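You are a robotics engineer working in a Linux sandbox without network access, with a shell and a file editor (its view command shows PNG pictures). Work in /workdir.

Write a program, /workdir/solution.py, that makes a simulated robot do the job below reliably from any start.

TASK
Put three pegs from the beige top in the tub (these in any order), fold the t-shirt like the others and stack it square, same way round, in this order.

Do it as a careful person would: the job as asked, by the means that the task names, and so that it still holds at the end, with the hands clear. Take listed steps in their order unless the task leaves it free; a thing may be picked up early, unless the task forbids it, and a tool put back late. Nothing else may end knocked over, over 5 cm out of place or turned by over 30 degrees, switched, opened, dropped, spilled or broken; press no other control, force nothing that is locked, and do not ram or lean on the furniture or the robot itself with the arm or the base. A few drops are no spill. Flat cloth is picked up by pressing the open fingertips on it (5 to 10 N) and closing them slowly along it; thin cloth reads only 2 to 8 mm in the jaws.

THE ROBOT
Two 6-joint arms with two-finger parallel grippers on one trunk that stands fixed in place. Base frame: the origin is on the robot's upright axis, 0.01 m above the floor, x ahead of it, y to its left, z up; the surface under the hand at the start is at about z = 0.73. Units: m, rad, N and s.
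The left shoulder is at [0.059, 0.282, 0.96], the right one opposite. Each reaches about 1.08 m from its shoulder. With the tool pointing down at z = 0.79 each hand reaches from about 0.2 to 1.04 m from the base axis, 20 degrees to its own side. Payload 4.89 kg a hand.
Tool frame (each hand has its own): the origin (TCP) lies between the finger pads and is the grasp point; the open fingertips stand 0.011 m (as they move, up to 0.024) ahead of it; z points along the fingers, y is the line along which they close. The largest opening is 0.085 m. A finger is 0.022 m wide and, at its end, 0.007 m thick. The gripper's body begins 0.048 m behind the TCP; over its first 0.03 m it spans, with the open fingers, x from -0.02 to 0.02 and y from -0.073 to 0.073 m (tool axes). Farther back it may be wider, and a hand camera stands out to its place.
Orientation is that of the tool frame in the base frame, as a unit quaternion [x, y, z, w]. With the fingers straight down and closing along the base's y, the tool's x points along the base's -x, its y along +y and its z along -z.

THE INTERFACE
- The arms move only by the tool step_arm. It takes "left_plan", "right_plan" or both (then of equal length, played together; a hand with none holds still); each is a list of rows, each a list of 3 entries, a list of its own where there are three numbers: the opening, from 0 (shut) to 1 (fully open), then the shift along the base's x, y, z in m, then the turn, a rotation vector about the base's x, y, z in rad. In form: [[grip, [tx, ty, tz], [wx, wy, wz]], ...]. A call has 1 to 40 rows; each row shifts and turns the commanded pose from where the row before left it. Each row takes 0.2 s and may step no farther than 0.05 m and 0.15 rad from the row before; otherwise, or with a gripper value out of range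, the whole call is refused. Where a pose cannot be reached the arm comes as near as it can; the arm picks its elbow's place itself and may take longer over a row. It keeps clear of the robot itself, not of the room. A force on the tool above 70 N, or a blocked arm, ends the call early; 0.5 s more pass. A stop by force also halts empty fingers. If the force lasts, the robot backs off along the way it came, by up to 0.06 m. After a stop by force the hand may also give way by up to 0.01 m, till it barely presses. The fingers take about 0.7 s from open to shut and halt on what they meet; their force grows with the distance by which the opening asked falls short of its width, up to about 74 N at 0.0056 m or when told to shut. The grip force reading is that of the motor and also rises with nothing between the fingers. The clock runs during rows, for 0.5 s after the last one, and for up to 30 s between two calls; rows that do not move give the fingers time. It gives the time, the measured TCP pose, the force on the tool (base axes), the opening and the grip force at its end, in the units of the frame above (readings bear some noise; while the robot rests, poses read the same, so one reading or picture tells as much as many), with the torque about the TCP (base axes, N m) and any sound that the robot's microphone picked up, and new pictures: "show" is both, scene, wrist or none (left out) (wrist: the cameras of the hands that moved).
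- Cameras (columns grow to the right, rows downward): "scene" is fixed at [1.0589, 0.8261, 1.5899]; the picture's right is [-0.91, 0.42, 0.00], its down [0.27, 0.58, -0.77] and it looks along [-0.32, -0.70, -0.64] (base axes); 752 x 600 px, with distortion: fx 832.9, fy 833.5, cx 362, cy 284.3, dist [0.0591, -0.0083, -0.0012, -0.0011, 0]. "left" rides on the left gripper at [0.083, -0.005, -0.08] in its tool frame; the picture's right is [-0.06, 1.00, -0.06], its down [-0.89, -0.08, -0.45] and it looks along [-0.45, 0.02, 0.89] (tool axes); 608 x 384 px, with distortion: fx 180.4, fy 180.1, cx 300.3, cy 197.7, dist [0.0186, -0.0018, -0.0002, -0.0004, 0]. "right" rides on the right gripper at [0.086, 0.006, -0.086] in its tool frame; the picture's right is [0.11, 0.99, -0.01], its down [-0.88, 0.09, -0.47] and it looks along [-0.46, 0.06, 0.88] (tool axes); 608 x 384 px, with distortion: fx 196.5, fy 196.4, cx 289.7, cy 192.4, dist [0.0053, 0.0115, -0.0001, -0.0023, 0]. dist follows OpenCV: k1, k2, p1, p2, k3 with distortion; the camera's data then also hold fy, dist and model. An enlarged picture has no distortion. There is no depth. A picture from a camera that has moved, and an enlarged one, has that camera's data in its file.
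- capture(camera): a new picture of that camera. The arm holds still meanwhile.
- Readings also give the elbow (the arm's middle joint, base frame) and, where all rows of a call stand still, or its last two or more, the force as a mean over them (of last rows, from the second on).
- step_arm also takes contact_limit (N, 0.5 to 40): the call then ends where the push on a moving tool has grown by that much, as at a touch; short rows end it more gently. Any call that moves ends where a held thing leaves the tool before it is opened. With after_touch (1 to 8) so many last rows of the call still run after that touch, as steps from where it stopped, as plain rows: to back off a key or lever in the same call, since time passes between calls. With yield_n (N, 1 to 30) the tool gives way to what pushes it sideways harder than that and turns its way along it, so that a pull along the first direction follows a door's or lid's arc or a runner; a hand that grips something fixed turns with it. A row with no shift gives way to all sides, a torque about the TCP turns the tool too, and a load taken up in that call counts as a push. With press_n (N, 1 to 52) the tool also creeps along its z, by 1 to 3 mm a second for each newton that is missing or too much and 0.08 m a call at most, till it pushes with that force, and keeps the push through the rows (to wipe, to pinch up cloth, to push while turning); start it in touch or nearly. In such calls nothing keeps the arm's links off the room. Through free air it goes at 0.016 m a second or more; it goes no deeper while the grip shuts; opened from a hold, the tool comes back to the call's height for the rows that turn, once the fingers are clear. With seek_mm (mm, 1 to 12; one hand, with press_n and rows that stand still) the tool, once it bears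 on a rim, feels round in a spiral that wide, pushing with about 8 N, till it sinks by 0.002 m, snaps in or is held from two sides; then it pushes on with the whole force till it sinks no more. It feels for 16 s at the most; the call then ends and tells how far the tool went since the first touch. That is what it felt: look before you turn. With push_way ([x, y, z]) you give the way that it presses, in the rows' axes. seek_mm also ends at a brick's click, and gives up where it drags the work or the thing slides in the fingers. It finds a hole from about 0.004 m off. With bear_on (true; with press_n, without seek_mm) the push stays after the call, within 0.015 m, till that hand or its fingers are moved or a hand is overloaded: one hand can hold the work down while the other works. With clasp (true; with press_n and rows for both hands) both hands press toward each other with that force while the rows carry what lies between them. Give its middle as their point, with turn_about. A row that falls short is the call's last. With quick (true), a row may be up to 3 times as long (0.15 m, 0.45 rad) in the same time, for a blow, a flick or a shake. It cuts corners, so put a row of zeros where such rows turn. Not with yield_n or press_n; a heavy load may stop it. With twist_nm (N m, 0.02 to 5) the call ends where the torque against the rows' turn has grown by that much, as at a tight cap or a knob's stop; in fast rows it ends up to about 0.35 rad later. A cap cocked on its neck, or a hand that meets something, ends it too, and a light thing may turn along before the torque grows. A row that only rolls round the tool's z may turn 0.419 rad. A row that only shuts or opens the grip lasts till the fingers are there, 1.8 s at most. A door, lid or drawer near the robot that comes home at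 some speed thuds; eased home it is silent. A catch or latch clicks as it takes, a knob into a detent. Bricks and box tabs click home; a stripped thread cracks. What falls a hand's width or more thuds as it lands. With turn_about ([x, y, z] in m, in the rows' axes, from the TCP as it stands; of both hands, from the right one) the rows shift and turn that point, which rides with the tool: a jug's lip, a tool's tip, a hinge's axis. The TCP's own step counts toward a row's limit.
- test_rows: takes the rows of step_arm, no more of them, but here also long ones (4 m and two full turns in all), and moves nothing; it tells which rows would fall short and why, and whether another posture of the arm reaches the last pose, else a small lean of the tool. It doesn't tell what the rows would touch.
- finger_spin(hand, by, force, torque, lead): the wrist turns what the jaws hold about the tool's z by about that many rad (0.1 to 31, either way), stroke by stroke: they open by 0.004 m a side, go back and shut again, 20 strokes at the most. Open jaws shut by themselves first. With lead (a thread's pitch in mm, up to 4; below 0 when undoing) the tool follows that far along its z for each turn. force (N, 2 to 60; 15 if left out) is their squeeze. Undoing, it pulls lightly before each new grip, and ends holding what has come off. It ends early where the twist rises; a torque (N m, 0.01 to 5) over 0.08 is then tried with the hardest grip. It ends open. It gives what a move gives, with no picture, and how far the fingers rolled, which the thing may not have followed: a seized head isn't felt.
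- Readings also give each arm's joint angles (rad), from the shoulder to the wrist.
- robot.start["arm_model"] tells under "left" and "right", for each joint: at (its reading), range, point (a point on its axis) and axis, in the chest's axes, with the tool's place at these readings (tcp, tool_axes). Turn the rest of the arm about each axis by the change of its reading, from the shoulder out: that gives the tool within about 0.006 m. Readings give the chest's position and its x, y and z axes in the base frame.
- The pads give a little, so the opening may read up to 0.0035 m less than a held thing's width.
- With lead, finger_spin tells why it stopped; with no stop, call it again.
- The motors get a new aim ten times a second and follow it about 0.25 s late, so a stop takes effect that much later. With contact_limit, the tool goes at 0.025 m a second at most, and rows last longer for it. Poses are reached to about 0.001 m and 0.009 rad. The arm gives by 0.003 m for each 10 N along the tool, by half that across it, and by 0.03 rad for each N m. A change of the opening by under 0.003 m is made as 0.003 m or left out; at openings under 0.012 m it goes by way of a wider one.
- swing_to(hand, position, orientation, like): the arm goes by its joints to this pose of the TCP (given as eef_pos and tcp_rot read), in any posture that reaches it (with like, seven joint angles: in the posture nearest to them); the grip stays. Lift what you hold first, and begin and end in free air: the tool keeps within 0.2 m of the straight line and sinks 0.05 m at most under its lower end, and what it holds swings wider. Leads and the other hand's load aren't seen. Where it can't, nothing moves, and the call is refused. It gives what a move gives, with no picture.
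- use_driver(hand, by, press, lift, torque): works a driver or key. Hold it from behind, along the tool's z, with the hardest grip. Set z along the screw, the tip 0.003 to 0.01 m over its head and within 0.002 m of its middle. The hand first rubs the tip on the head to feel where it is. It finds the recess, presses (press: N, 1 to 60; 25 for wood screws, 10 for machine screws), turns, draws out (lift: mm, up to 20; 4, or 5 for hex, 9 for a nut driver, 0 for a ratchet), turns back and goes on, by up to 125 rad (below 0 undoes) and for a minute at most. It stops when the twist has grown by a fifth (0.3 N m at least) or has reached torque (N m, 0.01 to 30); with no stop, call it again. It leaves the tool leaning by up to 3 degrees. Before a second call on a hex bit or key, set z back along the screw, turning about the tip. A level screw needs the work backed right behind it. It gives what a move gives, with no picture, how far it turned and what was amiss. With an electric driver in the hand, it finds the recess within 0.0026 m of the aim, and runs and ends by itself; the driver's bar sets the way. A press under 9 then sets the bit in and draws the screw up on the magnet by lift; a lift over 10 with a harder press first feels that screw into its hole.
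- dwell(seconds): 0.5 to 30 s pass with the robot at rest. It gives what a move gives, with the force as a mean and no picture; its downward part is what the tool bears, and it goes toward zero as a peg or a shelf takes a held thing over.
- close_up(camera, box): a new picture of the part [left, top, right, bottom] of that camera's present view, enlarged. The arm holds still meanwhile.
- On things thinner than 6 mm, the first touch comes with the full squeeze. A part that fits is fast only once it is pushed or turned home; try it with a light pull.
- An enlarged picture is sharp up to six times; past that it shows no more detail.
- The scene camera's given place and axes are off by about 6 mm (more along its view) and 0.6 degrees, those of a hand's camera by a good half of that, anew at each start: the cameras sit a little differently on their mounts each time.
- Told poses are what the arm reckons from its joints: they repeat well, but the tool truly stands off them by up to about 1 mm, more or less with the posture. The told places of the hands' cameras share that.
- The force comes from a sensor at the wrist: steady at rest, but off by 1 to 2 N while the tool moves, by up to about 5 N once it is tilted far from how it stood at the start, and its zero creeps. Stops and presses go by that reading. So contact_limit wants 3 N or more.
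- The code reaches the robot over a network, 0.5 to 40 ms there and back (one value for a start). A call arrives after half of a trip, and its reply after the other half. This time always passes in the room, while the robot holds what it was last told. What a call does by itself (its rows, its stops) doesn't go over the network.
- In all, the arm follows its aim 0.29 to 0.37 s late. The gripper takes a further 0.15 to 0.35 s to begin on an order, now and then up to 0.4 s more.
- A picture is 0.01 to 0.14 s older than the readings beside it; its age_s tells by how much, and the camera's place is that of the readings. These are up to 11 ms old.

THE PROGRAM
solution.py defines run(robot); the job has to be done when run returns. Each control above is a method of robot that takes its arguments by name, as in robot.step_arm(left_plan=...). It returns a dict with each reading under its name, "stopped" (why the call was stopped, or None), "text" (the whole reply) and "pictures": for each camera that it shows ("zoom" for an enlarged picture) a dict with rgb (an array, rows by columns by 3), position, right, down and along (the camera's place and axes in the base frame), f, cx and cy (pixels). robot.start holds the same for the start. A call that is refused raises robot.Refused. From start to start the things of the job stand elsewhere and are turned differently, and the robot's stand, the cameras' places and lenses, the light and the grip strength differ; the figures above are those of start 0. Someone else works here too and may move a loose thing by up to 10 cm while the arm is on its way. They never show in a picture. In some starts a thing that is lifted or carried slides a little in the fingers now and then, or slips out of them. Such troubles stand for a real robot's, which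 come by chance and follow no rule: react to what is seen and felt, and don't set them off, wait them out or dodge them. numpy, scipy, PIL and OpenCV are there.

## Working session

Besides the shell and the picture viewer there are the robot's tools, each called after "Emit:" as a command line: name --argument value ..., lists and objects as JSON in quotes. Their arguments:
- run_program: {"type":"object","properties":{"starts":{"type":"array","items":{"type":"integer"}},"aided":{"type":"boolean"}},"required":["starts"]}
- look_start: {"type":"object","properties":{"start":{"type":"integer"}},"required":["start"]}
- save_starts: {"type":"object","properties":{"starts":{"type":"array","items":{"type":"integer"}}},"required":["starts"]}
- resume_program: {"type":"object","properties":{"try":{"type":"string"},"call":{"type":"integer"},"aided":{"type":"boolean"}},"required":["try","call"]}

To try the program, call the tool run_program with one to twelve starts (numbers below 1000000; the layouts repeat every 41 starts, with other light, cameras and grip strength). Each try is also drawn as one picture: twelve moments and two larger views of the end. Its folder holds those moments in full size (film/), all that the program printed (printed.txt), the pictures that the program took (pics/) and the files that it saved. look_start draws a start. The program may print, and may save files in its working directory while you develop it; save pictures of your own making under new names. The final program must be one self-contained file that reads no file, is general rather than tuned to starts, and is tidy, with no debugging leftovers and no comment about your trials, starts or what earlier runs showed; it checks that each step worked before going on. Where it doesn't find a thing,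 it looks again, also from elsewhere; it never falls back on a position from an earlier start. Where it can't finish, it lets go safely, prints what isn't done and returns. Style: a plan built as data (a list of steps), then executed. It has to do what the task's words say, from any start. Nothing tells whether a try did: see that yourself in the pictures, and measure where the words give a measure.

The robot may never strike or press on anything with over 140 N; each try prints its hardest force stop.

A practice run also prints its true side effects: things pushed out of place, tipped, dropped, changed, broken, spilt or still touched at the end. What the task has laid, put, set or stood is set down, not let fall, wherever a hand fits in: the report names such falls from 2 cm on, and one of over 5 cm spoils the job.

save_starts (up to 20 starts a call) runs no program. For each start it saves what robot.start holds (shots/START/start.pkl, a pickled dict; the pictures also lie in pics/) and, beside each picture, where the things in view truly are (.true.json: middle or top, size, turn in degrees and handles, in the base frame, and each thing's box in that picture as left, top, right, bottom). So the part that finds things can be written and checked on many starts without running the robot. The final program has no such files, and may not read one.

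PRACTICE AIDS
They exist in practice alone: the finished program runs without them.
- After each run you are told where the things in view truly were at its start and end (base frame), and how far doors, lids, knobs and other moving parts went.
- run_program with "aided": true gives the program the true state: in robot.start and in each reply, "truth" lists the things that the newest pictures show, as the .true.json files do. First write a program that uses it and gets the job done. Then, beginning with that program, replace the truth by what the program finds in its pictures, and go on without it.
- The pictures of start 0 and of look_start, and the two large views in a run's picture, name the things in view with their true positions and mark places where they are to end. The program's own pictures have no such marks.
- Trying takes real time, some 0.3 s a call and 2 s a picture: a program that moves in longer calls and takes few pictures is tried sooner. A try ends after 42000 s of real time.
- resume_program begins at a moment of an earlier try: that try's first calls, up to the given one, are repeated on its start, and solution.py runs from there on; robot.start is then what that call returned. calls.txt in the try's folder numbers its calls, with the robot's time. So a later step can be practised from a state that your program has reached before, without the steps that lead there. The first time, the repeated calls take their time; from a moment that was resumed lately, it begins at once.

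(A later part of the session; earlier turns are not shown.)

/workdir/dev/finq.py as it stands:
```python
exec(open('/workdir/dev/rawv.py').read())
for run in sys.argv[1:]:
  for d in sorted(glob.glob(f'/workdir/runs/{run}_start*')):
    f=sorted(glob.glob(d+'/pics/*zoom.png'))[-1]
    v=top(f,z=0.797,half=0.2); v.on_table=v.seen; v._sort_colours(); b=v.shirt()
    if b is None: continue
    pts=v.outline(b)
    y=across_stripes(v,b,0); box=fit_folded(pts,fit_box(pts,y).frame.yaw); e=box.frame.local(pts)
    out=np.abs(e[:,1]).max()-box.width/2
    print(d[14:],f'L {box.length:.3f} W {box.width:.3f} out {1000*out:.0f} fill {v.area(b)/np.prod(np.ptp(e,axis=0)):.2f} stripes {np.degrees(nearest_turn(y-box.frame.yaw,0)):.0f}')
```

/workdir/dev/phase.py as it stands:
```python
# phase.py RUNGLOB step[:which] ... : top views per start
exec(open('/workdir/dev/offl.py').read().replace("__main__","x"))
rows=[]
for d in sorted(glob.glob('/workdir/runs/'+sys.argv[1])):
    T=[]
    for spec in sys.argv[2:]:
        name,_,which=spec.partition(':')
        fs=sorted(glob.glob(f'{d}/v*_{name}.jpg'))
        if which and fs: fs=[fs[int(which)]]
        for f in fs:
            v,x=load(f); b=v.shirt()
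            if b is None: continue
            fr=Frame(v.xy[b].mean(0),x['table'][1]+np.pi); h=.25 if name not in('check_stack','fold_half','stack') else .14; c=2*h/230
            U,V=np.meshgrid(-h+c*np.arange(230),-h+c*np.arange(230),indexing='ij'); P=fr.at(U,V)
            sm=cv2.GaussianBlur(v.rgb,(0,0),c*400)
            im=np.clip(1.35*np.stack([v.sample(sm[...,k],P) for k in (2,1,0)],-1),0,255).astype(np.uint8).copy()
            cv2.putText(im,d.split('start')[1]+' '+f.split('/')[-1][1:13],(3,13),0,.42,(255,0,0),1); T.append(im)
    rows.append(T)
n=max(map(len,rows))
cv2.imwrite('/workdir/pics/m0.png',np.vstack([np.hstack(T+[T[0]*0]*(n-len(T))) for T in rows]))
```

Emit:
run_program --starts '[1047,1050,40,215,75,1034,166,106,223,1060,35,79]'

```text
start 1047: the program ran to its end; ended at 546 s after 239 calls; force stops 0; side effects: none; picture: runs/122_start1047/film.png
truly, at the start (base frame, m): peg middle [0.812, -0.012, 0.744], turned -78.0 degrees; shirt tub top [0.881, -0.084, 0.744], turned -106.0 degrees; peg middle [0.809, -0.176, 0.744], turned -121.0 degrees; peg middle [0.777, -0.147, 0.744], turned -106.0 degrees; striped t-shirt middle [0.816, -0.361, 0.742], its own corners (two of the hem, then the upper outer ends) [[0.649, -0.205, 0.742], [0.765, -0.377, 0.758], [0.867, -0.583, 0.742], [0.928, -0.17, 0.742]], the middle of its top edge [0.97, -0.387, 0.741], 97% lying open; folded blue t-shirt middle [0.747, -0.686, 0.768]; folded green t-shirt middle [0.747, -0.694, 0.749]
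truly, at the end (base frame, m): peg middle [0.905, -0.088, 0.749], turned -106.0 degrees; shirt tub top [0.881, -0.084, 0.744], turned -106.0 degrees; peg middle [0.885, -0.084, 0.749], turned -106.0 degrees; peg middle [0.861, -0.075, 0.749], turned -106.0 degrees; striped t-shirt middle [0.738, -0.676, 0.794], its own corners (two of the hem, then the upper outer ends) [[0.797, -0.711, 0.793], [0.779, -0.73, 0.799], [0.718, -0.708, 0.798], [0.726, -0.678, 0.788]], the middle of its top edge [0.793, -0.736, 0.8], 26% lying open
The shirt is stacked, its edges within 8 mm of the pile's.

start 1050: the program ran to its end; ended at 336 s after 178 calls; force stops 0; side effects: none; picture: runs/122_start1050/film.png
truly, at the start (base frame, m): peg middle [0.771, -0.028, 0.742], turned -111.0 degrees; shirt tub top [0.858, -0.068, 0.741], turned -103.0 degrees; peg middle [0.735, -0.129, 0.742], turned -120.0 degrees; peg middle [0.779, -0.164, 0.742], turned -97.0 degrees; striped t-shirt middle [0.786, -0.345, 0.74], its own corners (two of the hem, then the upper outer ends) [[0.749, -0.295, 0.752], [0.58, -0.441, 0.743], [0.835, -0.562, 0.74], [0.901, -0.15, 0.739]], the middle of its top edge [0.94, -0.368, 0.739], 97% lying open; folded blue t-shirt middle [0.72, -0.658, 0.766]; folded green t-shirt middle [0.726, -0.663, 0.746]; tub middle [0.858, -0.068, 0.753], turned -103.0 degrees
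truly, at the end (base frame, m): peg middle [0.883, -0.071, 0.746], turned -102.0 degrees; shirt tub top [0.858, -0.068, 0.741], turned -103.0 degrees; peg middle [0.863, -0.068, 0.746], turned -102.0 degrees; peg middle [0.839, -0.061, 0.746], turned -102.0 degrees; striped t-shirt middle [0.714, -0.659, 0.794], its own corners (two of the hem, then the upper outer ends) [[0.782, -0.631, 0.79], [0.79, -0.676, 0.792], [0.757, -0.67, 0.788], [0.712, -0.647, 0.788]], the middle of its top edge [0.799, -0.645, 0.788], 28% lying open
The shirt is stacked, its edges within 12 mm of the pile's.

start 40: the program ran to its end; ended at 404 s after 202 calls; force stops 0; side effects: none; picture: runs/122_start40/film.png
truly, at the start (base frame, m): peg middle [0.724, 0.136, 0.741], turned -97.0 degrees; shirt tub top [0.874, 0.165, 0.74], turned -81.0 degrees; peg middle [0.772, 0.195, 0.741], turned -72.0 degrees; peg middle [0.778, 0.091, 0.741], turned -119.0 degrees; striped t-shirt middle [0.866, -0.133, 0.739], its own corners (two of the hem, then the upper outer ends) [[0.667, -0.027, 0.738], [0.782, -0.135, 0.751], [0.974, -0.335, 0.739], [0.925, 0.08, 0.738]], the middle of its top edge [1.023, -0.119, 0.738], 97% lying open; folded blue t-shirt middle [0.768, -0.435, 0.765]; folded green t-shirt middle [0.775, -0.44, 0.746]
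truly, at the end (base frame, m): peg middle [0.901, 0.168, 0.745], turned -81.0 degrees; shirt tub top [0.875, 0.165, 0.74], turned -81.0 degrees; peg middle [0.88, 0.164, 0.745], turned -81.0 degrees; peg middle [0.856, 0.162, 0.745], turned -82.0 degrees; striped t-shirt middle [0.779, -0.435, 0.792], its own corners (two of the hem, then the upper outer ends) [[0.85, -0.381, 0.785], [0.874, -0.407, 0.769], [0.833, -0.422, 0.776], [0.712, -0.381, 0.775]], the middle of its top edge [0.848, -0.448, 0.813], 26% lying open; folded blue t-shirt middle [0.768, -0.435, 0.765]; folded green t-shirt middle [0.775, -0.44, 0.746]
Stopped: the shirt does not lie square on the pile. Not done: make sure that it lies square.

start 215: the program ran to its end; ended at 388 s after 193 calls; force stops 0; side effects: none; picture: runs/122_start215/film.png
truly, at the start (base frame, m): peg middle [0.801, 0.039, 0.75], turned -108.0 degrees; shirt tub top [0.868, 0.174, 0.75], turned -89.0 degrees; peg middle [0.767, 0.197, 0.75], turned -81.0 degrees; peg middle [0.742, 0.03, 0.75], turned -131.0 degrees; striped t-shirt middle [0.865, -0.137, 0.748], its own corners (two of the hem, then the upper outer ends) [[0.668, -0.029, 0.748], [0.709, -0.295, 0.748], [0.966, -0.33, 0.752], [0.927, 0.082, 0.748]], the middle of its top edge [1.022, -0.118, 0.747], 100% lying open; folded blue t-shirt middle [0.769, -0.393, 0.775]; folded green t-shirt middle [0.774, -0.4, 0.755]; tub middle [0.868, 0.174, 0.762], turned -89.0 degrees
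truly, at the end (base frame, m): peg middle [0.893, 0.174, 0.754], turned -90.0 degrees; shirt tub top [0.869, 0.174, 0.75], turned -89.0 degrees; peg middle [0.874, 0.174, 0.754], turned -90.0 degrees; peg middle [0.849, 0.174, 0.754], turned -90.0 degrees; striped t-shirt middle [0.759, -0.393, 0.802], its own corners (two of the hem, then the upper outer ends) [[0.851, -0.392, 0.795], [0.816, -0.421, 0.814], [0.754, -0.456, 0.793], [0.75, -0.367, 0.8]], the middle of its top edge [0.839, -0.411, 0.817], 24% lying open; folded blue t-shirt middle [0.768, -0.393, 0.774]; folded green t-shirt middle [0.774, -0.4, 0.755]
The shirt is stacked, its edges within 4 mm of the pile's.

start 75: the program ran to its end; ended at 487 s after 224 calls; force stops 0; side effects: none; picture: runs/122_start75/film.png
truly, at the start (base frame, m): peg middle [0.728, 0.03, 0.754], turned -116.0 degrees; shirt tub top [0.864, 0.077, 0.753], turned -106.0 degrees; peg middle [0.808, -0.036, 0.754], turned -117.0 degrees; peg middle [0.794, 0.138, 0.754], turned -119.0 degrees; striped t-shirt middle [0.834, -0.215, 0.752], its own corners (two of the hem, then the upper outer ends) [[0.653, -0.08, 0.752], [0.652, -0.349, 0.754], [0.921, -0.425, 0.753], [0.923, -0.006, 0.753]], the middle of its top edge [0.995, -0.216, 0.751], 100% lying open; folded blue t-shirt middle [0.831, -0.548, 0.778]; tub middle [0.864, 0.077, 0.765], turned -106.0 degrees; folded green t-shirt middle [0.825, -0.554, 0.759]
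truly, at the end (base frame, m): peg middle [0.888, 0.07, 0.758], turned -106.0 degrees; shirt tub top [0.864, 0.077, 0.753], turned -106.0 degrees; peg middle [0.868, 0.074, 0.758], turned -105.0 degrees; peg middle [0.845, 0.08, 0.758], turned -106.0 degrees; striped t-shirt middle [0.829, -0.559, 0.803], its own corners (two of the hem, then the upper outer ends) [[0.864, -0.641, 0.772], [0.818, -0.659, 0.754], [0.843, -0.569, 0.806], [0.793, -0.536, 0.811]], the middle of its top edge [0.83, -0.613, 0.813], 24% lying open
Stopped: the shirt does not lie square on the pile. Not done: make sure that it lies square.

start 1034: the program ran to its end; ended at 406 s after 194 calls; force stops 0; side effects: none; picture: runs/122_start1034/film.png
truly, at the start (base frame, m): peg middle [0.735, 0.289, 0.755], turned -66.0 degrees; shirt tub top [0.86, 0.262, 0.754], turned -94.0 degrees; peg middle [0.773, 0.134, 0.755], turned -79.0 degrees; peg middle [0.698, 0.13, 0.755], turned -56.0 degrees; striped t-shirt middle [0.873, -0.031, 0.753], its own corners (two of the hem, then the upper outer ends) [[0.662, 0.054, 0.752], [0.84, -0.087, 0.769], [1.0, -0.218, 0.751], [0.908, 0.189, 0.753]], the middle of its top edge [1.025, 0.0, 0.751], 97% lying open; tub middle [0.86, 0.262, 0.765], turned -94.0 degrees
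truly, at the end (base frame, m): peg middle [0.884, 0.258, 0.759], turned -94.0 degrees; shirt tub top [0.86, 0.262, 0.754], turned -94.0 degrees; peg middle [0.865, 0.259, 0.759], turned -94.0 degrees; peg middle [0.841, 0.263, 0.759], turned -94.0 degrees; striped t-shirt middle [0.849, -0.373, 0.803], its own corners (two of the hem, then the upper outer ends) [[0.89, -0.272, 0.804], [0.922, -0.345, 0.799], [0.868, -0.364, 0.792], [0.863, -0.401, 0.807]], the middle of its top edge [0.909, -0.316, 0.802], 27% lying open
The shirt is stacked, its edges within 9 mm of the pile's.

start 166: the program ran to its end; ended at 442 s after 212 calls; force stops 0; side effects: none; picture: runs/122_start166/film.png
truly, at the start (base frame, m): peg middle [0.736, 0.294, 0.745], turned -74.0 degrees; shirt tub top [0.849, 0.237, 0.744], turned -73.0 degrees; peg middle [0.755, 0.113, 0.745], turned -112.0 degrees; peg middle [0.692, 0.266, 0.745], turned -59.0 degrees; striped t-shirt middle [0.856, -0.065, 0.742], its own corners (two of the hem, then the upper outer ends) [[0.652, 0.033, 0.742], [0.703, -0.231, 0.745], [0.982, -0.253, 0.743], [0.902, 0.157, 0.743]], the middle of its top edge [1.014, -0.034, 0.742], 100% lying open; folded blue t-shirt middle [0.807, -0.353, 0.769]; tub middle [0.849, 0.237, 0.756], turned -73.0 degrees; folded green t-shirt middle [0.813, -0.359, 0.75]
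truly, at the end (base frame, m): peg middle [0.873, 0.242, 0.749], turned -74.0 degrees; shirt tub top [0.849, 0.237, 0.744], turned -73.0 degrees; peg middle [0.854, 0.236, 0.749], turned -74.0 degrees; peg middle [0.831, 0.228, 0.749], turned -73.0 degrees; striped t-shirt middle [0.798, -0.356, 0.795], its own corners (two of the hem, then the upper outer ends) [[0.889, -0.335, 0.788], [0.855, -0.377, 0.792], [0.823, -0.4, 0.789], [0.793, -0.388, 0.796]], the middle of its top edge [0.883, -0.367, 0.799], 25% lying open; folded blue t-shirt middle [0.807, -0.353, 0.769]
The shirt is stacked, its edges within 5 mm of the pile's.

start 106: the program ran to its end; ended at 358 s after 187 calls; force stops 0; side effects: none; picture: runs/122_start106/film.png
truly, at the start (base frame, m): peg middle [0.757, 0.19, 0.744], turned -67.0 degrees; shirt tub top [0.844, 0.218, 0.742], turned -89.0 degrees; peg middle [0.735, 0.288, 0.744], turned -66.0 degrees; peg middle [0.767, 0.096, 0.744], turned -64.0 degrees; striped t-shirt middle [0.861, -0.074, 0.741], its own corners (two of the hem, then the upper outer ends) [[0.66, 0.03, 0.74], [0.702, -0.235, 0.743], [0.98, -0.267, 0.742], [0.915, 0.146, 0.742]], the middle of its top edge [1.02, -0.049, 0.74], 100% lying open; tub middle [0.844, 0.218, 0.754], turned -89.0 degrees
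truly, at the end (base frame, m): peg middle [0.87, 0.216, 0.748], turned -90.0 degrees; shirt tub top [0.844, 0.218, 0.742], turned -89.0 degrees; peg middle [0.847, 0.217, 0.748], turned -90.0 degrees; peg middle [0.824, 0.217, 0.748], turned -90.0 degrees; striped t-shirt middle [0.83, -0.427, 0.792], its own corners (two of the hem, then the upper outer ends) [[0.817, -0.309, 0.785], [0.847, -0.373, 0.797], [0.903, -0.435, 0.778], [0.847, -0.439, 0.794]], the middle of its top edge [0.853, -0.351, 0.791], 25% lying open
The shirt is stacked, its edges within 9 mm of the pile's.

start 223: the program ran to its end; ended at 363 s after 181 calls; force stops 0; side effects: none; picture: runs/122_start223/film.png
truly, at the start (base frame, m): peg middle [0.774, -0.02, 0.745], turned -108.0 degrees; shirt tub top [0.886, 0.055, 0.745], turned -101.0 degrees; peg middle [0.786, 0.127, 0.745], turned -103.0 degrees; peg middle [0.72, -0.012, 0.745], turned -88.0 degrees; striped t-shirt middle [0.826, -0.226, 0.744], its own corners (two of the hem, then the upper outer ends) [[0.651, -0.094, 0.742], [0.646, -0.362, 0.743], [0.818, -0.316, 0.759], [0.923, -0.025, 0.743]], the middle of its top edge [0.988, -0.237, 0.743], 95% lying open; folded blue t-shirt middle [0.843, -0.581, 0.769]; folded green t-shirt middle [0.839, -0.588, 0.75]
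truly, at the end (base frame, m): peg middle [0.911, 0.047, 0.749], turned -102.0 degrees; shirt tub top [0.886, 0.055, 0.745], turned -101.0 degrees; peg middle [0.89, 0.05, 0.749], turned -102.0 degrees; peg middle [0.866, 0.057, 0.749], turned -102.0 degrees; striped t-shirt middle [0.843, -0.582, 0.795], its own corners (two of the hem, then the upper outer ends) [[0.881, -0.635, 0.787], [0.834, -0.679, 0.792], [0.838, -0.59, 0.79], [0.869, -0.575, 0.794]], the middle of its top edge [0.859, -0.665, 0.799], 26% lying open
The shirt is stacked, its edges within 14 mm of the pile's.

start 1060: the program ran to its end; ended at 426 s after 225 calls; force stops 0; side effects: none; picture: runs/122_start1060/film.png
truly, at the start (base frame, m): peg middle [0.766, -0.055, 0.741], turned -91.0 degrees; shirt tub top [0.873, -0.017, 0.74], turned -110.0 degrees; peg middle [0.702, -0.091, 0.741], turned -124.0 degrees; peg middle [0.78, 0.047, 0.741], turned -84.0 degrees; striped t-shirt middle [0.803, -0.309, 0.739], its own corners (two of the hem, then the upper outer ends) [[0.634, -0.159, 0.738], [0.712, -0.339, 0.742], [0.866, -0.527, 0.738], [0.91, -0.112, 0.74]], the middle of its top edge [0.961, -0.327, 0.738], 100% lying open; folded blue t-shirt middle [0.737, -0.656, 0.765]; folded green t-shirt middle [0.739, -0.664, 0.746]; tub middle [0.873, -0.017, 0.751], turned -110.0 degrees
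truly, at the end (base frame, m): peg middle [0.9, -0.02, 0.745], turned -111.0 degrees; shirt tub top [0.873, -0.017, 0.74], turned -110.0 degrees; peg middle [0.879, -0.012, 0.745], turned -111.0 degrees; peg middle [0.858, -0.003, 0.745], turned -111.0 degrees; striped t-shirt middle [0.731, -0.651, 0.792], its own corners (two of the hem, then the upper outer ends) [[0.852, -0.676, 0.778], [0.777, -0.715, 0.786], [0.72, -0.695, 0.783], [0.705, -0.674, 0.805]], the middle of its top edge [0.778, -0.715, 0.792], 25% lying open
The shirt is stacked, its edges within 14 mm of the pile's.

start 35: the program ran to its end; ended at 352 s after 185 calls; force stops 0; side effects: none; picture: runs/122_start35/film.png
truly, at the start (base frame, m): peg middle [0.766, -0.055, 0.741], turned -91.0 degrees; shirt tub top [0.873, -0.017, 0.74], turned -110.0 degrees; peg middle [0.702, -0.091, 0.741], turned -124.0 degrees; peg middle [0.78, 0.047, 0.741], turned -84.0 degrees; striped t-shirt middle [0.804, -0.309, 0.739], its own corners (two of the hem, then the upper outer ends) [[0.634, -0.159, 0.738], [0.712, -0.339, 0.742], [0.866, -0.527, 0.738], [0.91, -0.111, 0.74]], the middle of its top edge [0.961, -0.327, 0.738], 100% lying open; folded blue t-shirt middle [0.738, -0.656, 0.765]; folded green t-shirt middle [0.739, -0.664, 0.746]; tub middle [0.873, -0.017, 0.751], turned -110.0 degrees
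truly, at the end (base frame, m): peg middle [0.899, -0.026, 0.745], turned -111.0 degrees; shirt tub top [0.873, -0.017, 0.74], turned -110.0 degrees; peg middle [0.881, -0.016, 0.745], turned -110.0 degrees; peg middle [0.857, -0.007, 0.745], turned -110.0 degrees; striped t-shirt middle [0.731, -0.648, 0.791], its own corners (two of the hem, then the upper outer ends) [[0.797, -0.687, 0.792], [0.783, -0.72, 0.785], [0.695, -0.694, 0.789], [0.713, -0.664, 0.792]], the middle of its top edge [0.8, -0.691, 0.794], 25% lying open
The shirt is stacked, its edges within 4 mm of the pile's.

start 79: the program ran to its end; ended at 367 s after 188 calls; force stops 0; side effects: none; picture: runs/122_start79/film.png
truly, at the start (base frame, m): peg middle [0.722, 0.17, 0.735], turned -75.0 degrees; shirt tub top [0.813, 0.311, 0.734], turned -72.0 degrees; peg middle [0.716, 0.365, 0.735], turned -82.0 degrees; peg middle [0.643, 0.258, 0.735], turned -68.0 degrees; striped t-shirt middle [0.859, 0.021, 0.733], its own corners (two of the hem, then the upper outer ends) [[0.647, 0.102, 0.732], [0.72, -0.157, 0.735], [1.0, -0.156, 0.733], [0.887, 0.246, 0.734]], the middle of its top edge [1.014, 0.065, 0.732], 100% lying open
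truly, at the end (base frame, m): peg middle [0.838, 0.316, 0.739], turned -72.0 degrees; shirt tub top [0.813, 0.311, 0.734], turned -72.0 degrees; peg middle [0.819, 0.309, 0.739], turned -72.0 degrees; peg middle [0.795, 0.304, 0.739], turned -71.0 degrees; striped t-shirt middle [0.913, -0.32, 0.786], its own corners (two of the hem, then the upper outer ends) [[0.906, -0.237, 0.786], [0.957, -0.26, 0.785], [0.974, -0.342, 0.769], [0.931, -0.318, 0.798]], the middle of its top edge [0.928, -0.24, 0.778], 22% lying open
Stopped: the shirt does not lie square on the pile. Not done: make sure that it lies square.
```

```bash
cd /workdir && rm -f pics/m0.png; sed -i 's#/170#/N#g; s#:170#:N#g; s#^R=\[\]#R=[]; N=850//int(sys.argv[1])#' dev/trio.py; python3 dev/trio.py 3 122; python3 dev/finq.py 122; grep -H "^result\|^packet\|^hem \[" runs/122_*/log.txt | cut -c15-130 | sed 's/log.txt//' | tr '\n' ' ' | sed 's/pile [^]]*\]/\n/g' | cut -c1-330
```

```text
122_start1034 L 0.179 W 0.151 out 3 fill 0.88 stripes 4
122_start1047 L 0.168 W 0.149 out 3 fill 0.87 stripes -2
122_start1050 L 0.184 W 0.152 out 4 fill 0.84 stripes 6
122_start106 L 0.178 W 0.146 out 13 fill 0.76 stripes -1
122_start1060 L 0.182 W 0.138 out 6 fill 0.81 stripes -6
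122_start166 L 0.165 W 0.146 out 3 fill 0.88 stripes 1
122_start215 L 0.178 W 0.148 out 5 fill 0.84 stripes 6
122_start223 L 0.178 W 0.146 out 6 fill 0.80 stripes 2
122_start35 L 0.169 W 0.144 out 2 fill 0.88 stripes 1
122_start40 L 0.194 W 0.124 out 5 fill 0.84 stripes 31
122_start75 L 0.197 W 0.135 out 16 fill 0.75 stripes -1
122_start79 L 0.170 W 0.133 out 5 fill 0.77 stripes -0
1034/:hem [((-0.0150), (0.0782)), ((-0.0188), (-0.0901))] 1034/:packet ((0.1664), (0.1615)) [ 0.0409 -0.0129] 0.0326 1034/:packet ((0.1611), (0.1606)) [-0.0381 -0.0172] 0.0413 1034/:result [0.172 0.146] [ 5.  5.  9. -3.] -0.11 
 1047/:hem [((-0.0038), (0.0692)), ((-0.0101), (-0.0733))] 1047/:packet ((0.1620), (0.1591)) [0.0555 0.0483] -0.2721 1047/:packet ((0.1606), (0.1586)) [-0.0378  0.0743] -0.2756 1047/:result [0.171 0.151] [ 4. -2. -4.  8.] 0.05 
 1050/:hem [((-0.0017), (0.0906)), ((0.0133), (-0.0628))] 1050/:packet ((0.1844), (0.1588)) [0.0582 0.0685] -0.0600 1050/:packet ((0.1693), (0.1610)) [-0.0299  0.0724] -0.0616 1050/:result [0.191 0.158] [ 9. 12.  8.  5.] -0.01 
 106/:hem [((-0.0072), (0.0718)), ((-0.0005), (-0.0547))] 106/:packet ((0.1625), (0.1482)) [ 0.0565 -0.0020] 0.0509 106/:packet ((0.1570), (0.1475)) [-0.0381  -0.0080] 0.0597 106/:result [0.18  0.145] [0. 8. 9. 1.] 0.07 
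 1060/:hem [((-0.0168), (0.0842)), ((-0.0171), (-0.0691))] 1060/:packet ((0.1637), (0.1652)) [0.0478 0.0171] 0.1054 1060/:packet ((0.1620), (0.1658)) [-0.0396  0.0057] 0.1292 1060/:result [0.185 0.136] [ 6. 14. -1.  1.] -0.01 
 166/:hem [((0.0010), (0.0628)), ((-0.0215), (-0.0844))] 166/:packet ((0.1731), (0.1588)) [ 0.0398  -0.0052] 0.0763 166/:packet ((0.1587), (0.1602)) [-0.0283 -0.0101] 0.0713 166/:result [0.166 0.146] [-5.  5.  5. -3.] -0.09 
 215/:hem [((0.0097), (0.0639)), ((-0.0122), (-0.0768))] 215/:packet ((0.1690), (0.1594)) [0.0491 0.0352] -0.0724 215/:packet ((0.1641), (0.1590)) [-0.0403  0.0439] -0.0895 215/:result [0.175 0.147] [ 3.  1. -2.  4.] -0.05 
 223/:hem [((-0.0108), (0.0704)), ((-0.0129), (-0.0893))] 223/:packet ((0.1736), (0.1651)) [0.0401 0.0556] -0.2619 223/:packet ((0.1738), (0.1661)) [-0.0390  0.0780] -0.2729 223/:result [0.184 0.149] [ 4. 14.  7. -0.] 0.05 
 35/:hem [((-0.0064), (0.0836)), ((0.0163), (-0.0720))] 35/:packet ((0.1756), (0.1503)) [0.0587 0.0409] -0.1085 35/:packet ((0.1674), (0.1521)) [-0.0339  0.0524] -0.1272 35/:result [0.17  0.145] [ 3.  3. -2.  4.] 0.07 
 40/:hem [((-0.0017), (0.1000)), ((-0.0064), (-0.0763))] 40/:packet ((0.1800), (0.1790)) [0.0462  0.0354] -0.1111 40/:packet ((0.1752), (0.1756)) [-0.0407  0.0429] -0.1056 40/:result [0.196 0.126] [ 1. 29. 13.  9.] -0.4 
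 75/:hem [((-0.0116), (0.0836)), ((-0.0058), (-0.0669))] 75/:packet ((0.1627), (0.1581)) [0.0510 0.0281] -0.0323 75/:packet ((0.1548), (0.1592)) [-0.0389  0.0328] -0.0490 75/:result [0.196 0.132] [-12.  41.   6.  -4.] 0.06 
 79/:hem [((-0.0152), (0.0753)), ((-0.0189), (-0.0777))] 79/:packet ((0.1653), (0.1547)) [ 0.0444 -0.0224 ] 0.0131 79/:packet ((0.1629), (0.1555)) [-0.0410 -0.0258] 0.0268 79/:result [0.177 0.137] [12. -1. -3. -3.] -0.04 
 
```

View /workdir/pics/m0.png

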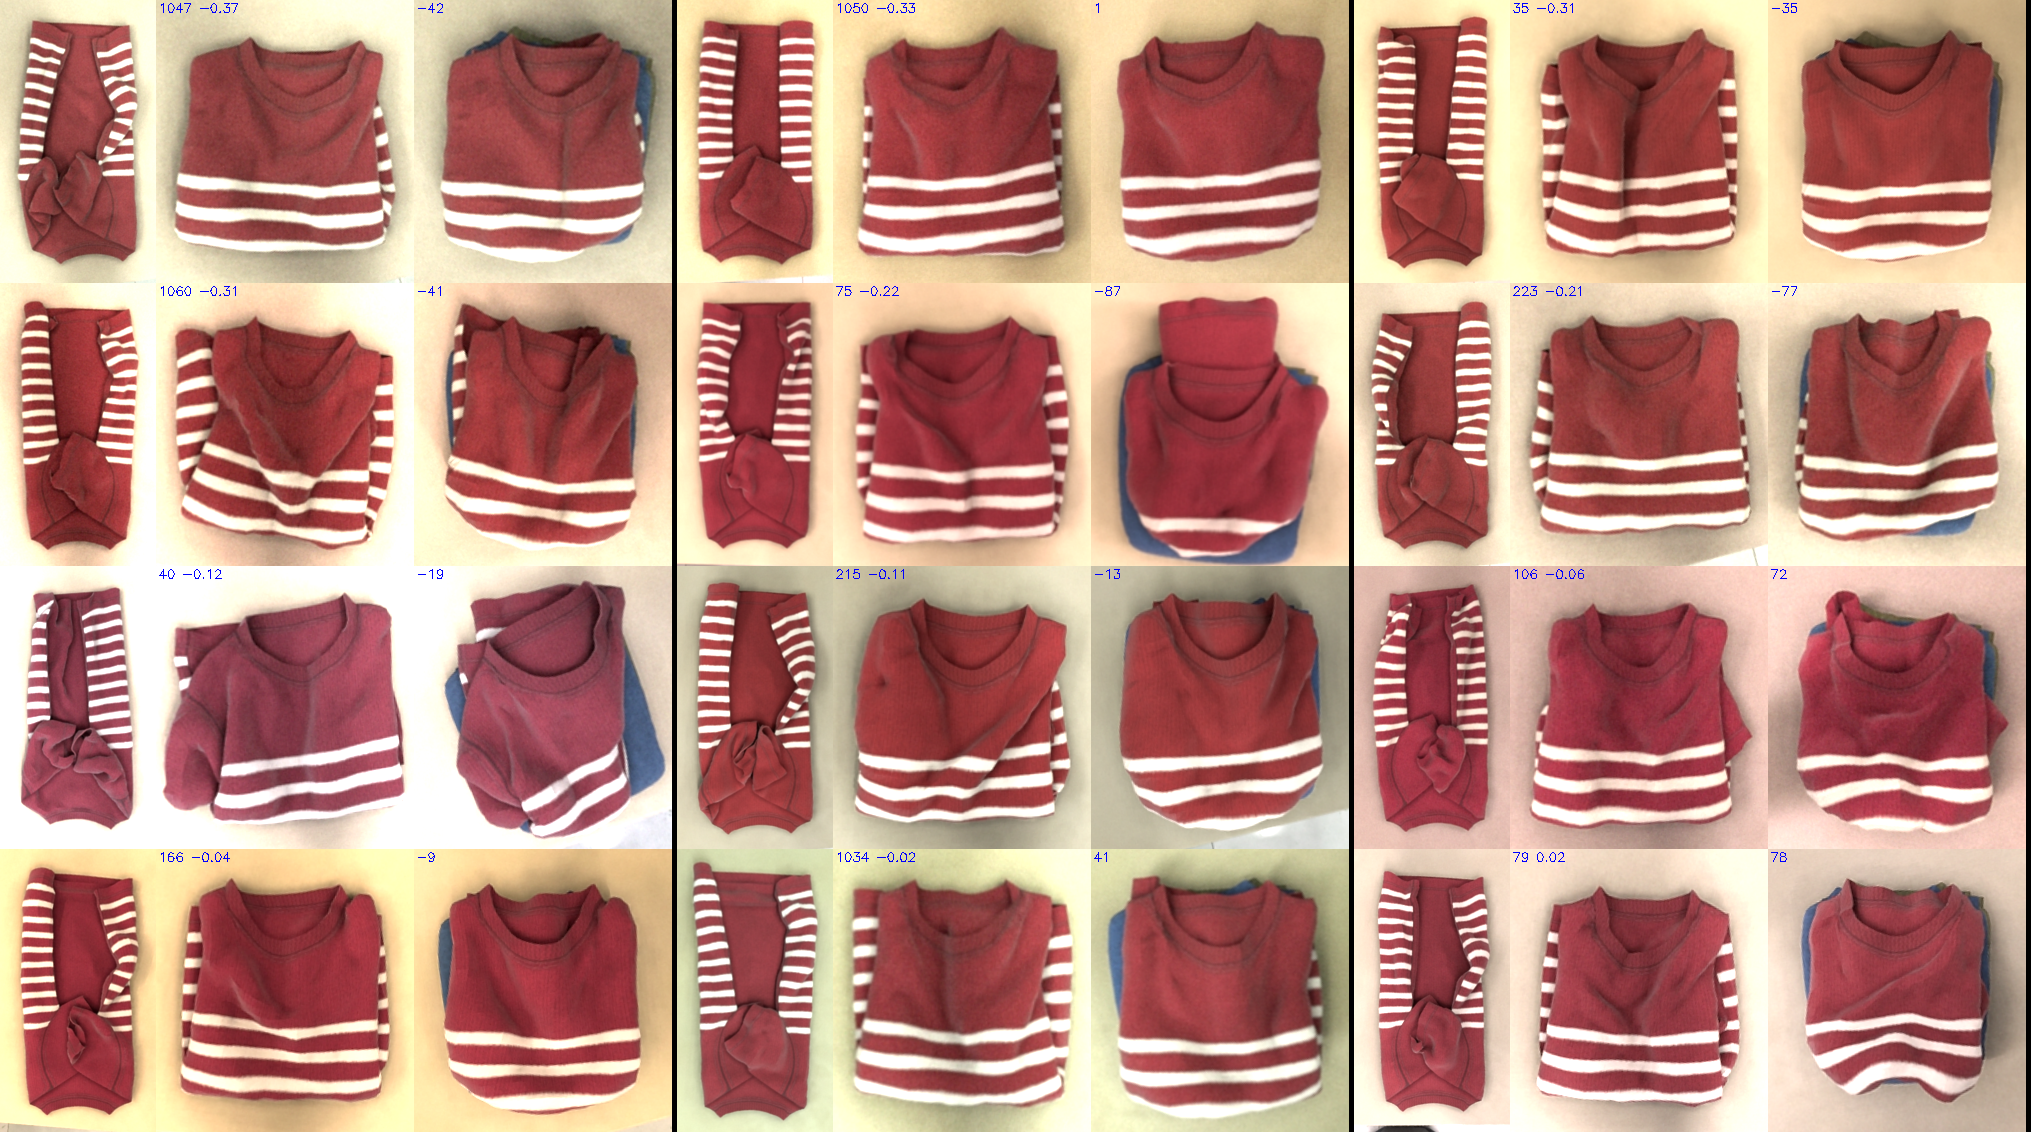

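```bash
cd /workdir && cat dev/smooth.py | head -40; ls -lt dev | head -24 | awk '{print $8,$9}' | tr '\n' ' '; grep -A12 "^choice" runs/122_start75/log.txt | cut -c1-170; grep -A7 "^choice" runs/122_start79/log.txt | cut -c1-170; rm -f pics/m0.png; python3 dev/phase.py '122_start[124][0165]*' fold_sides
```

```text
def smooth(self):
    pile = self.pile.frame
    back = self.arms.pose("right")
    for u, g0, g1, h in SPOTS.pop(0):
        yaw = nearest_turn(pile.yaw, 0)
        over = leaned("right", make_pose(pile.at(u, 0), self.z + PILE_HEIGHT + 0.06, yaw), heading(yaw))
        self.arms.travel("right", over, self.z + 0.09, g0)
        self.arms.move("right", skimming(over, g0, self.z + PILE_HEIGHT + h), speed=0.05)
        self.arms.set_jaws(["right"], g1)
        self.arms.move("right", over, speed=0.08)
    self.arms.move("right", back)
Job.smooth = smooth
SPOTS = [[(-0.05, 0.015, 0.075, 0.02), (-0.015, 0.015, 0.075, 0.02), (0.02, 0.015, 0.075, 0.02)]]
PLAN += [("smooth", Job.smooth), ("check", Job.check_stack)] * len(SPOTS)
  17:00 trio.py 15:56 finq.py 15:55 phase.py 15:31 front3.py 15:26 front2.pkl 15:26 front2.py 15:21 rawv.py 11:47 strips.sh 11:35 x_stub.py 11:34 yaw2.py 11:34 yaw.pkl 11:34 yaw.py 09:52 gaps.py 09:44 pegeval.py 09:21 tmp.py 09:20 pegset.pkl 09:20 pegset.py 07:54 smooth.py 07:42 ba.py 07:22 neck.py 06:54 creep.py 05:05 lastrel.sh 03:58 steep.py choice ((0.15), 0.27, 0.44) 0.0408
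[215] stack/take_packet t=456.9 w=1316 | r [0.5348, -0.1802, 0.7699] F[3.6, -0.5, -1.5] g0.0852 0.1 
[216] stack/take_packet t=458.5 w=1325 | r [0.5894, -0.1804, 0.7698] F[3.4, -0.8, -1.5] g0.0852 0.1 
[217] stack/take_packet t=460.6 w=1355 | r [0.5892, -0.1805, 0.7699] F[3.4, -0.7, -1.5] g0.0056 62.6 
[218] stack t=467.7 w=1493 | r [0.8254, -0.6404, 0.9813] F[2.3, 0.0, -2.1] g0.0052 62.9 
[219] stack t=472.1 w=1580 | r [0.8292, -0.4772, 0.8168] F[1.4, -0.6, -1.4] g0.0052 62.8 
[220] stack t=474.4 w=1606 | r [0.829, -0.4881, 0.84] F[1.8, -0.1, -1.6] g0.05 0.1 
[221] stack t=477.2 w=1620 | r [0.827, -0.4449, 0.957] F[-0.5, -0.3, -1.0] g0.05 0.1 
[222] check_stack/find/look t=484.9 w=1624 | r [0.8232, -0.4833, 1.1121] F[-0.5, 0.3, -0.2] g0.05 0.1 
   view v223_check_stack right [ 0.826 -0.549  1.208]
result [0.196 0.132] [-12.  41.   6.  -4.] 0.06 pile [0.168 0.152]
[224] stand_clear t=487.4 w=1627 | r [0.5, -0.4005, 1.0823] F[-0.3, 0.4, -0.3] g0.05 0.0 
z 0.7496 table (array([ 0.6134, -0.2136]), -0.0907) pile (array([ 0.8283, -0.5478]), -1.5969, ((0.1682), (0.1515))) err {'left': array([-1. , -3.2, -0.2, -6. , -8.6,  1.7
choice ((0.0), 0.12, 1.5) 0.0410
[179] stack/take_packet t=340.4 w=1126 | r [0.5617, -0.0357, 0.7466] F[-0.1, -0.7, -3.0] g0.0848 0.0 
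[180] stack/take_packet t=342.1 w=1131 | r [0.6197, -0.0244, 0.748] F[-0.1, -1.0, -3.6] g0.0848 0.1 
[181] stack/take_packet t=343.9 w=1165 | r [0.6197, -0.0242, 0.7477] F[-0.4, -1.3, -3.8] g0.0063 39.6 
[182] stack t=350.0 w=1309 | r [0.9332, -0.1771, 0.9782] F[0.0, 0.1, -1.1] g0.0061 39.5 
[183] stack t=354.9 w=1429 | r [0.9052, -0.3585, 0.8119] F[0.6, 0.5, -0.4] g0.0057 39.6 
[184] stack t=357.1 w=1473 | r [0.9088, -0.3325, 0.8177] F[-0.4, -0.9, -0.9] g0.05 0.0 
[185] stack t=359.6 w=1496 | r [0.9058, -0.3491, 0.9395] F[0.4, 0.0, -1.3] g0.05 0.1 
```

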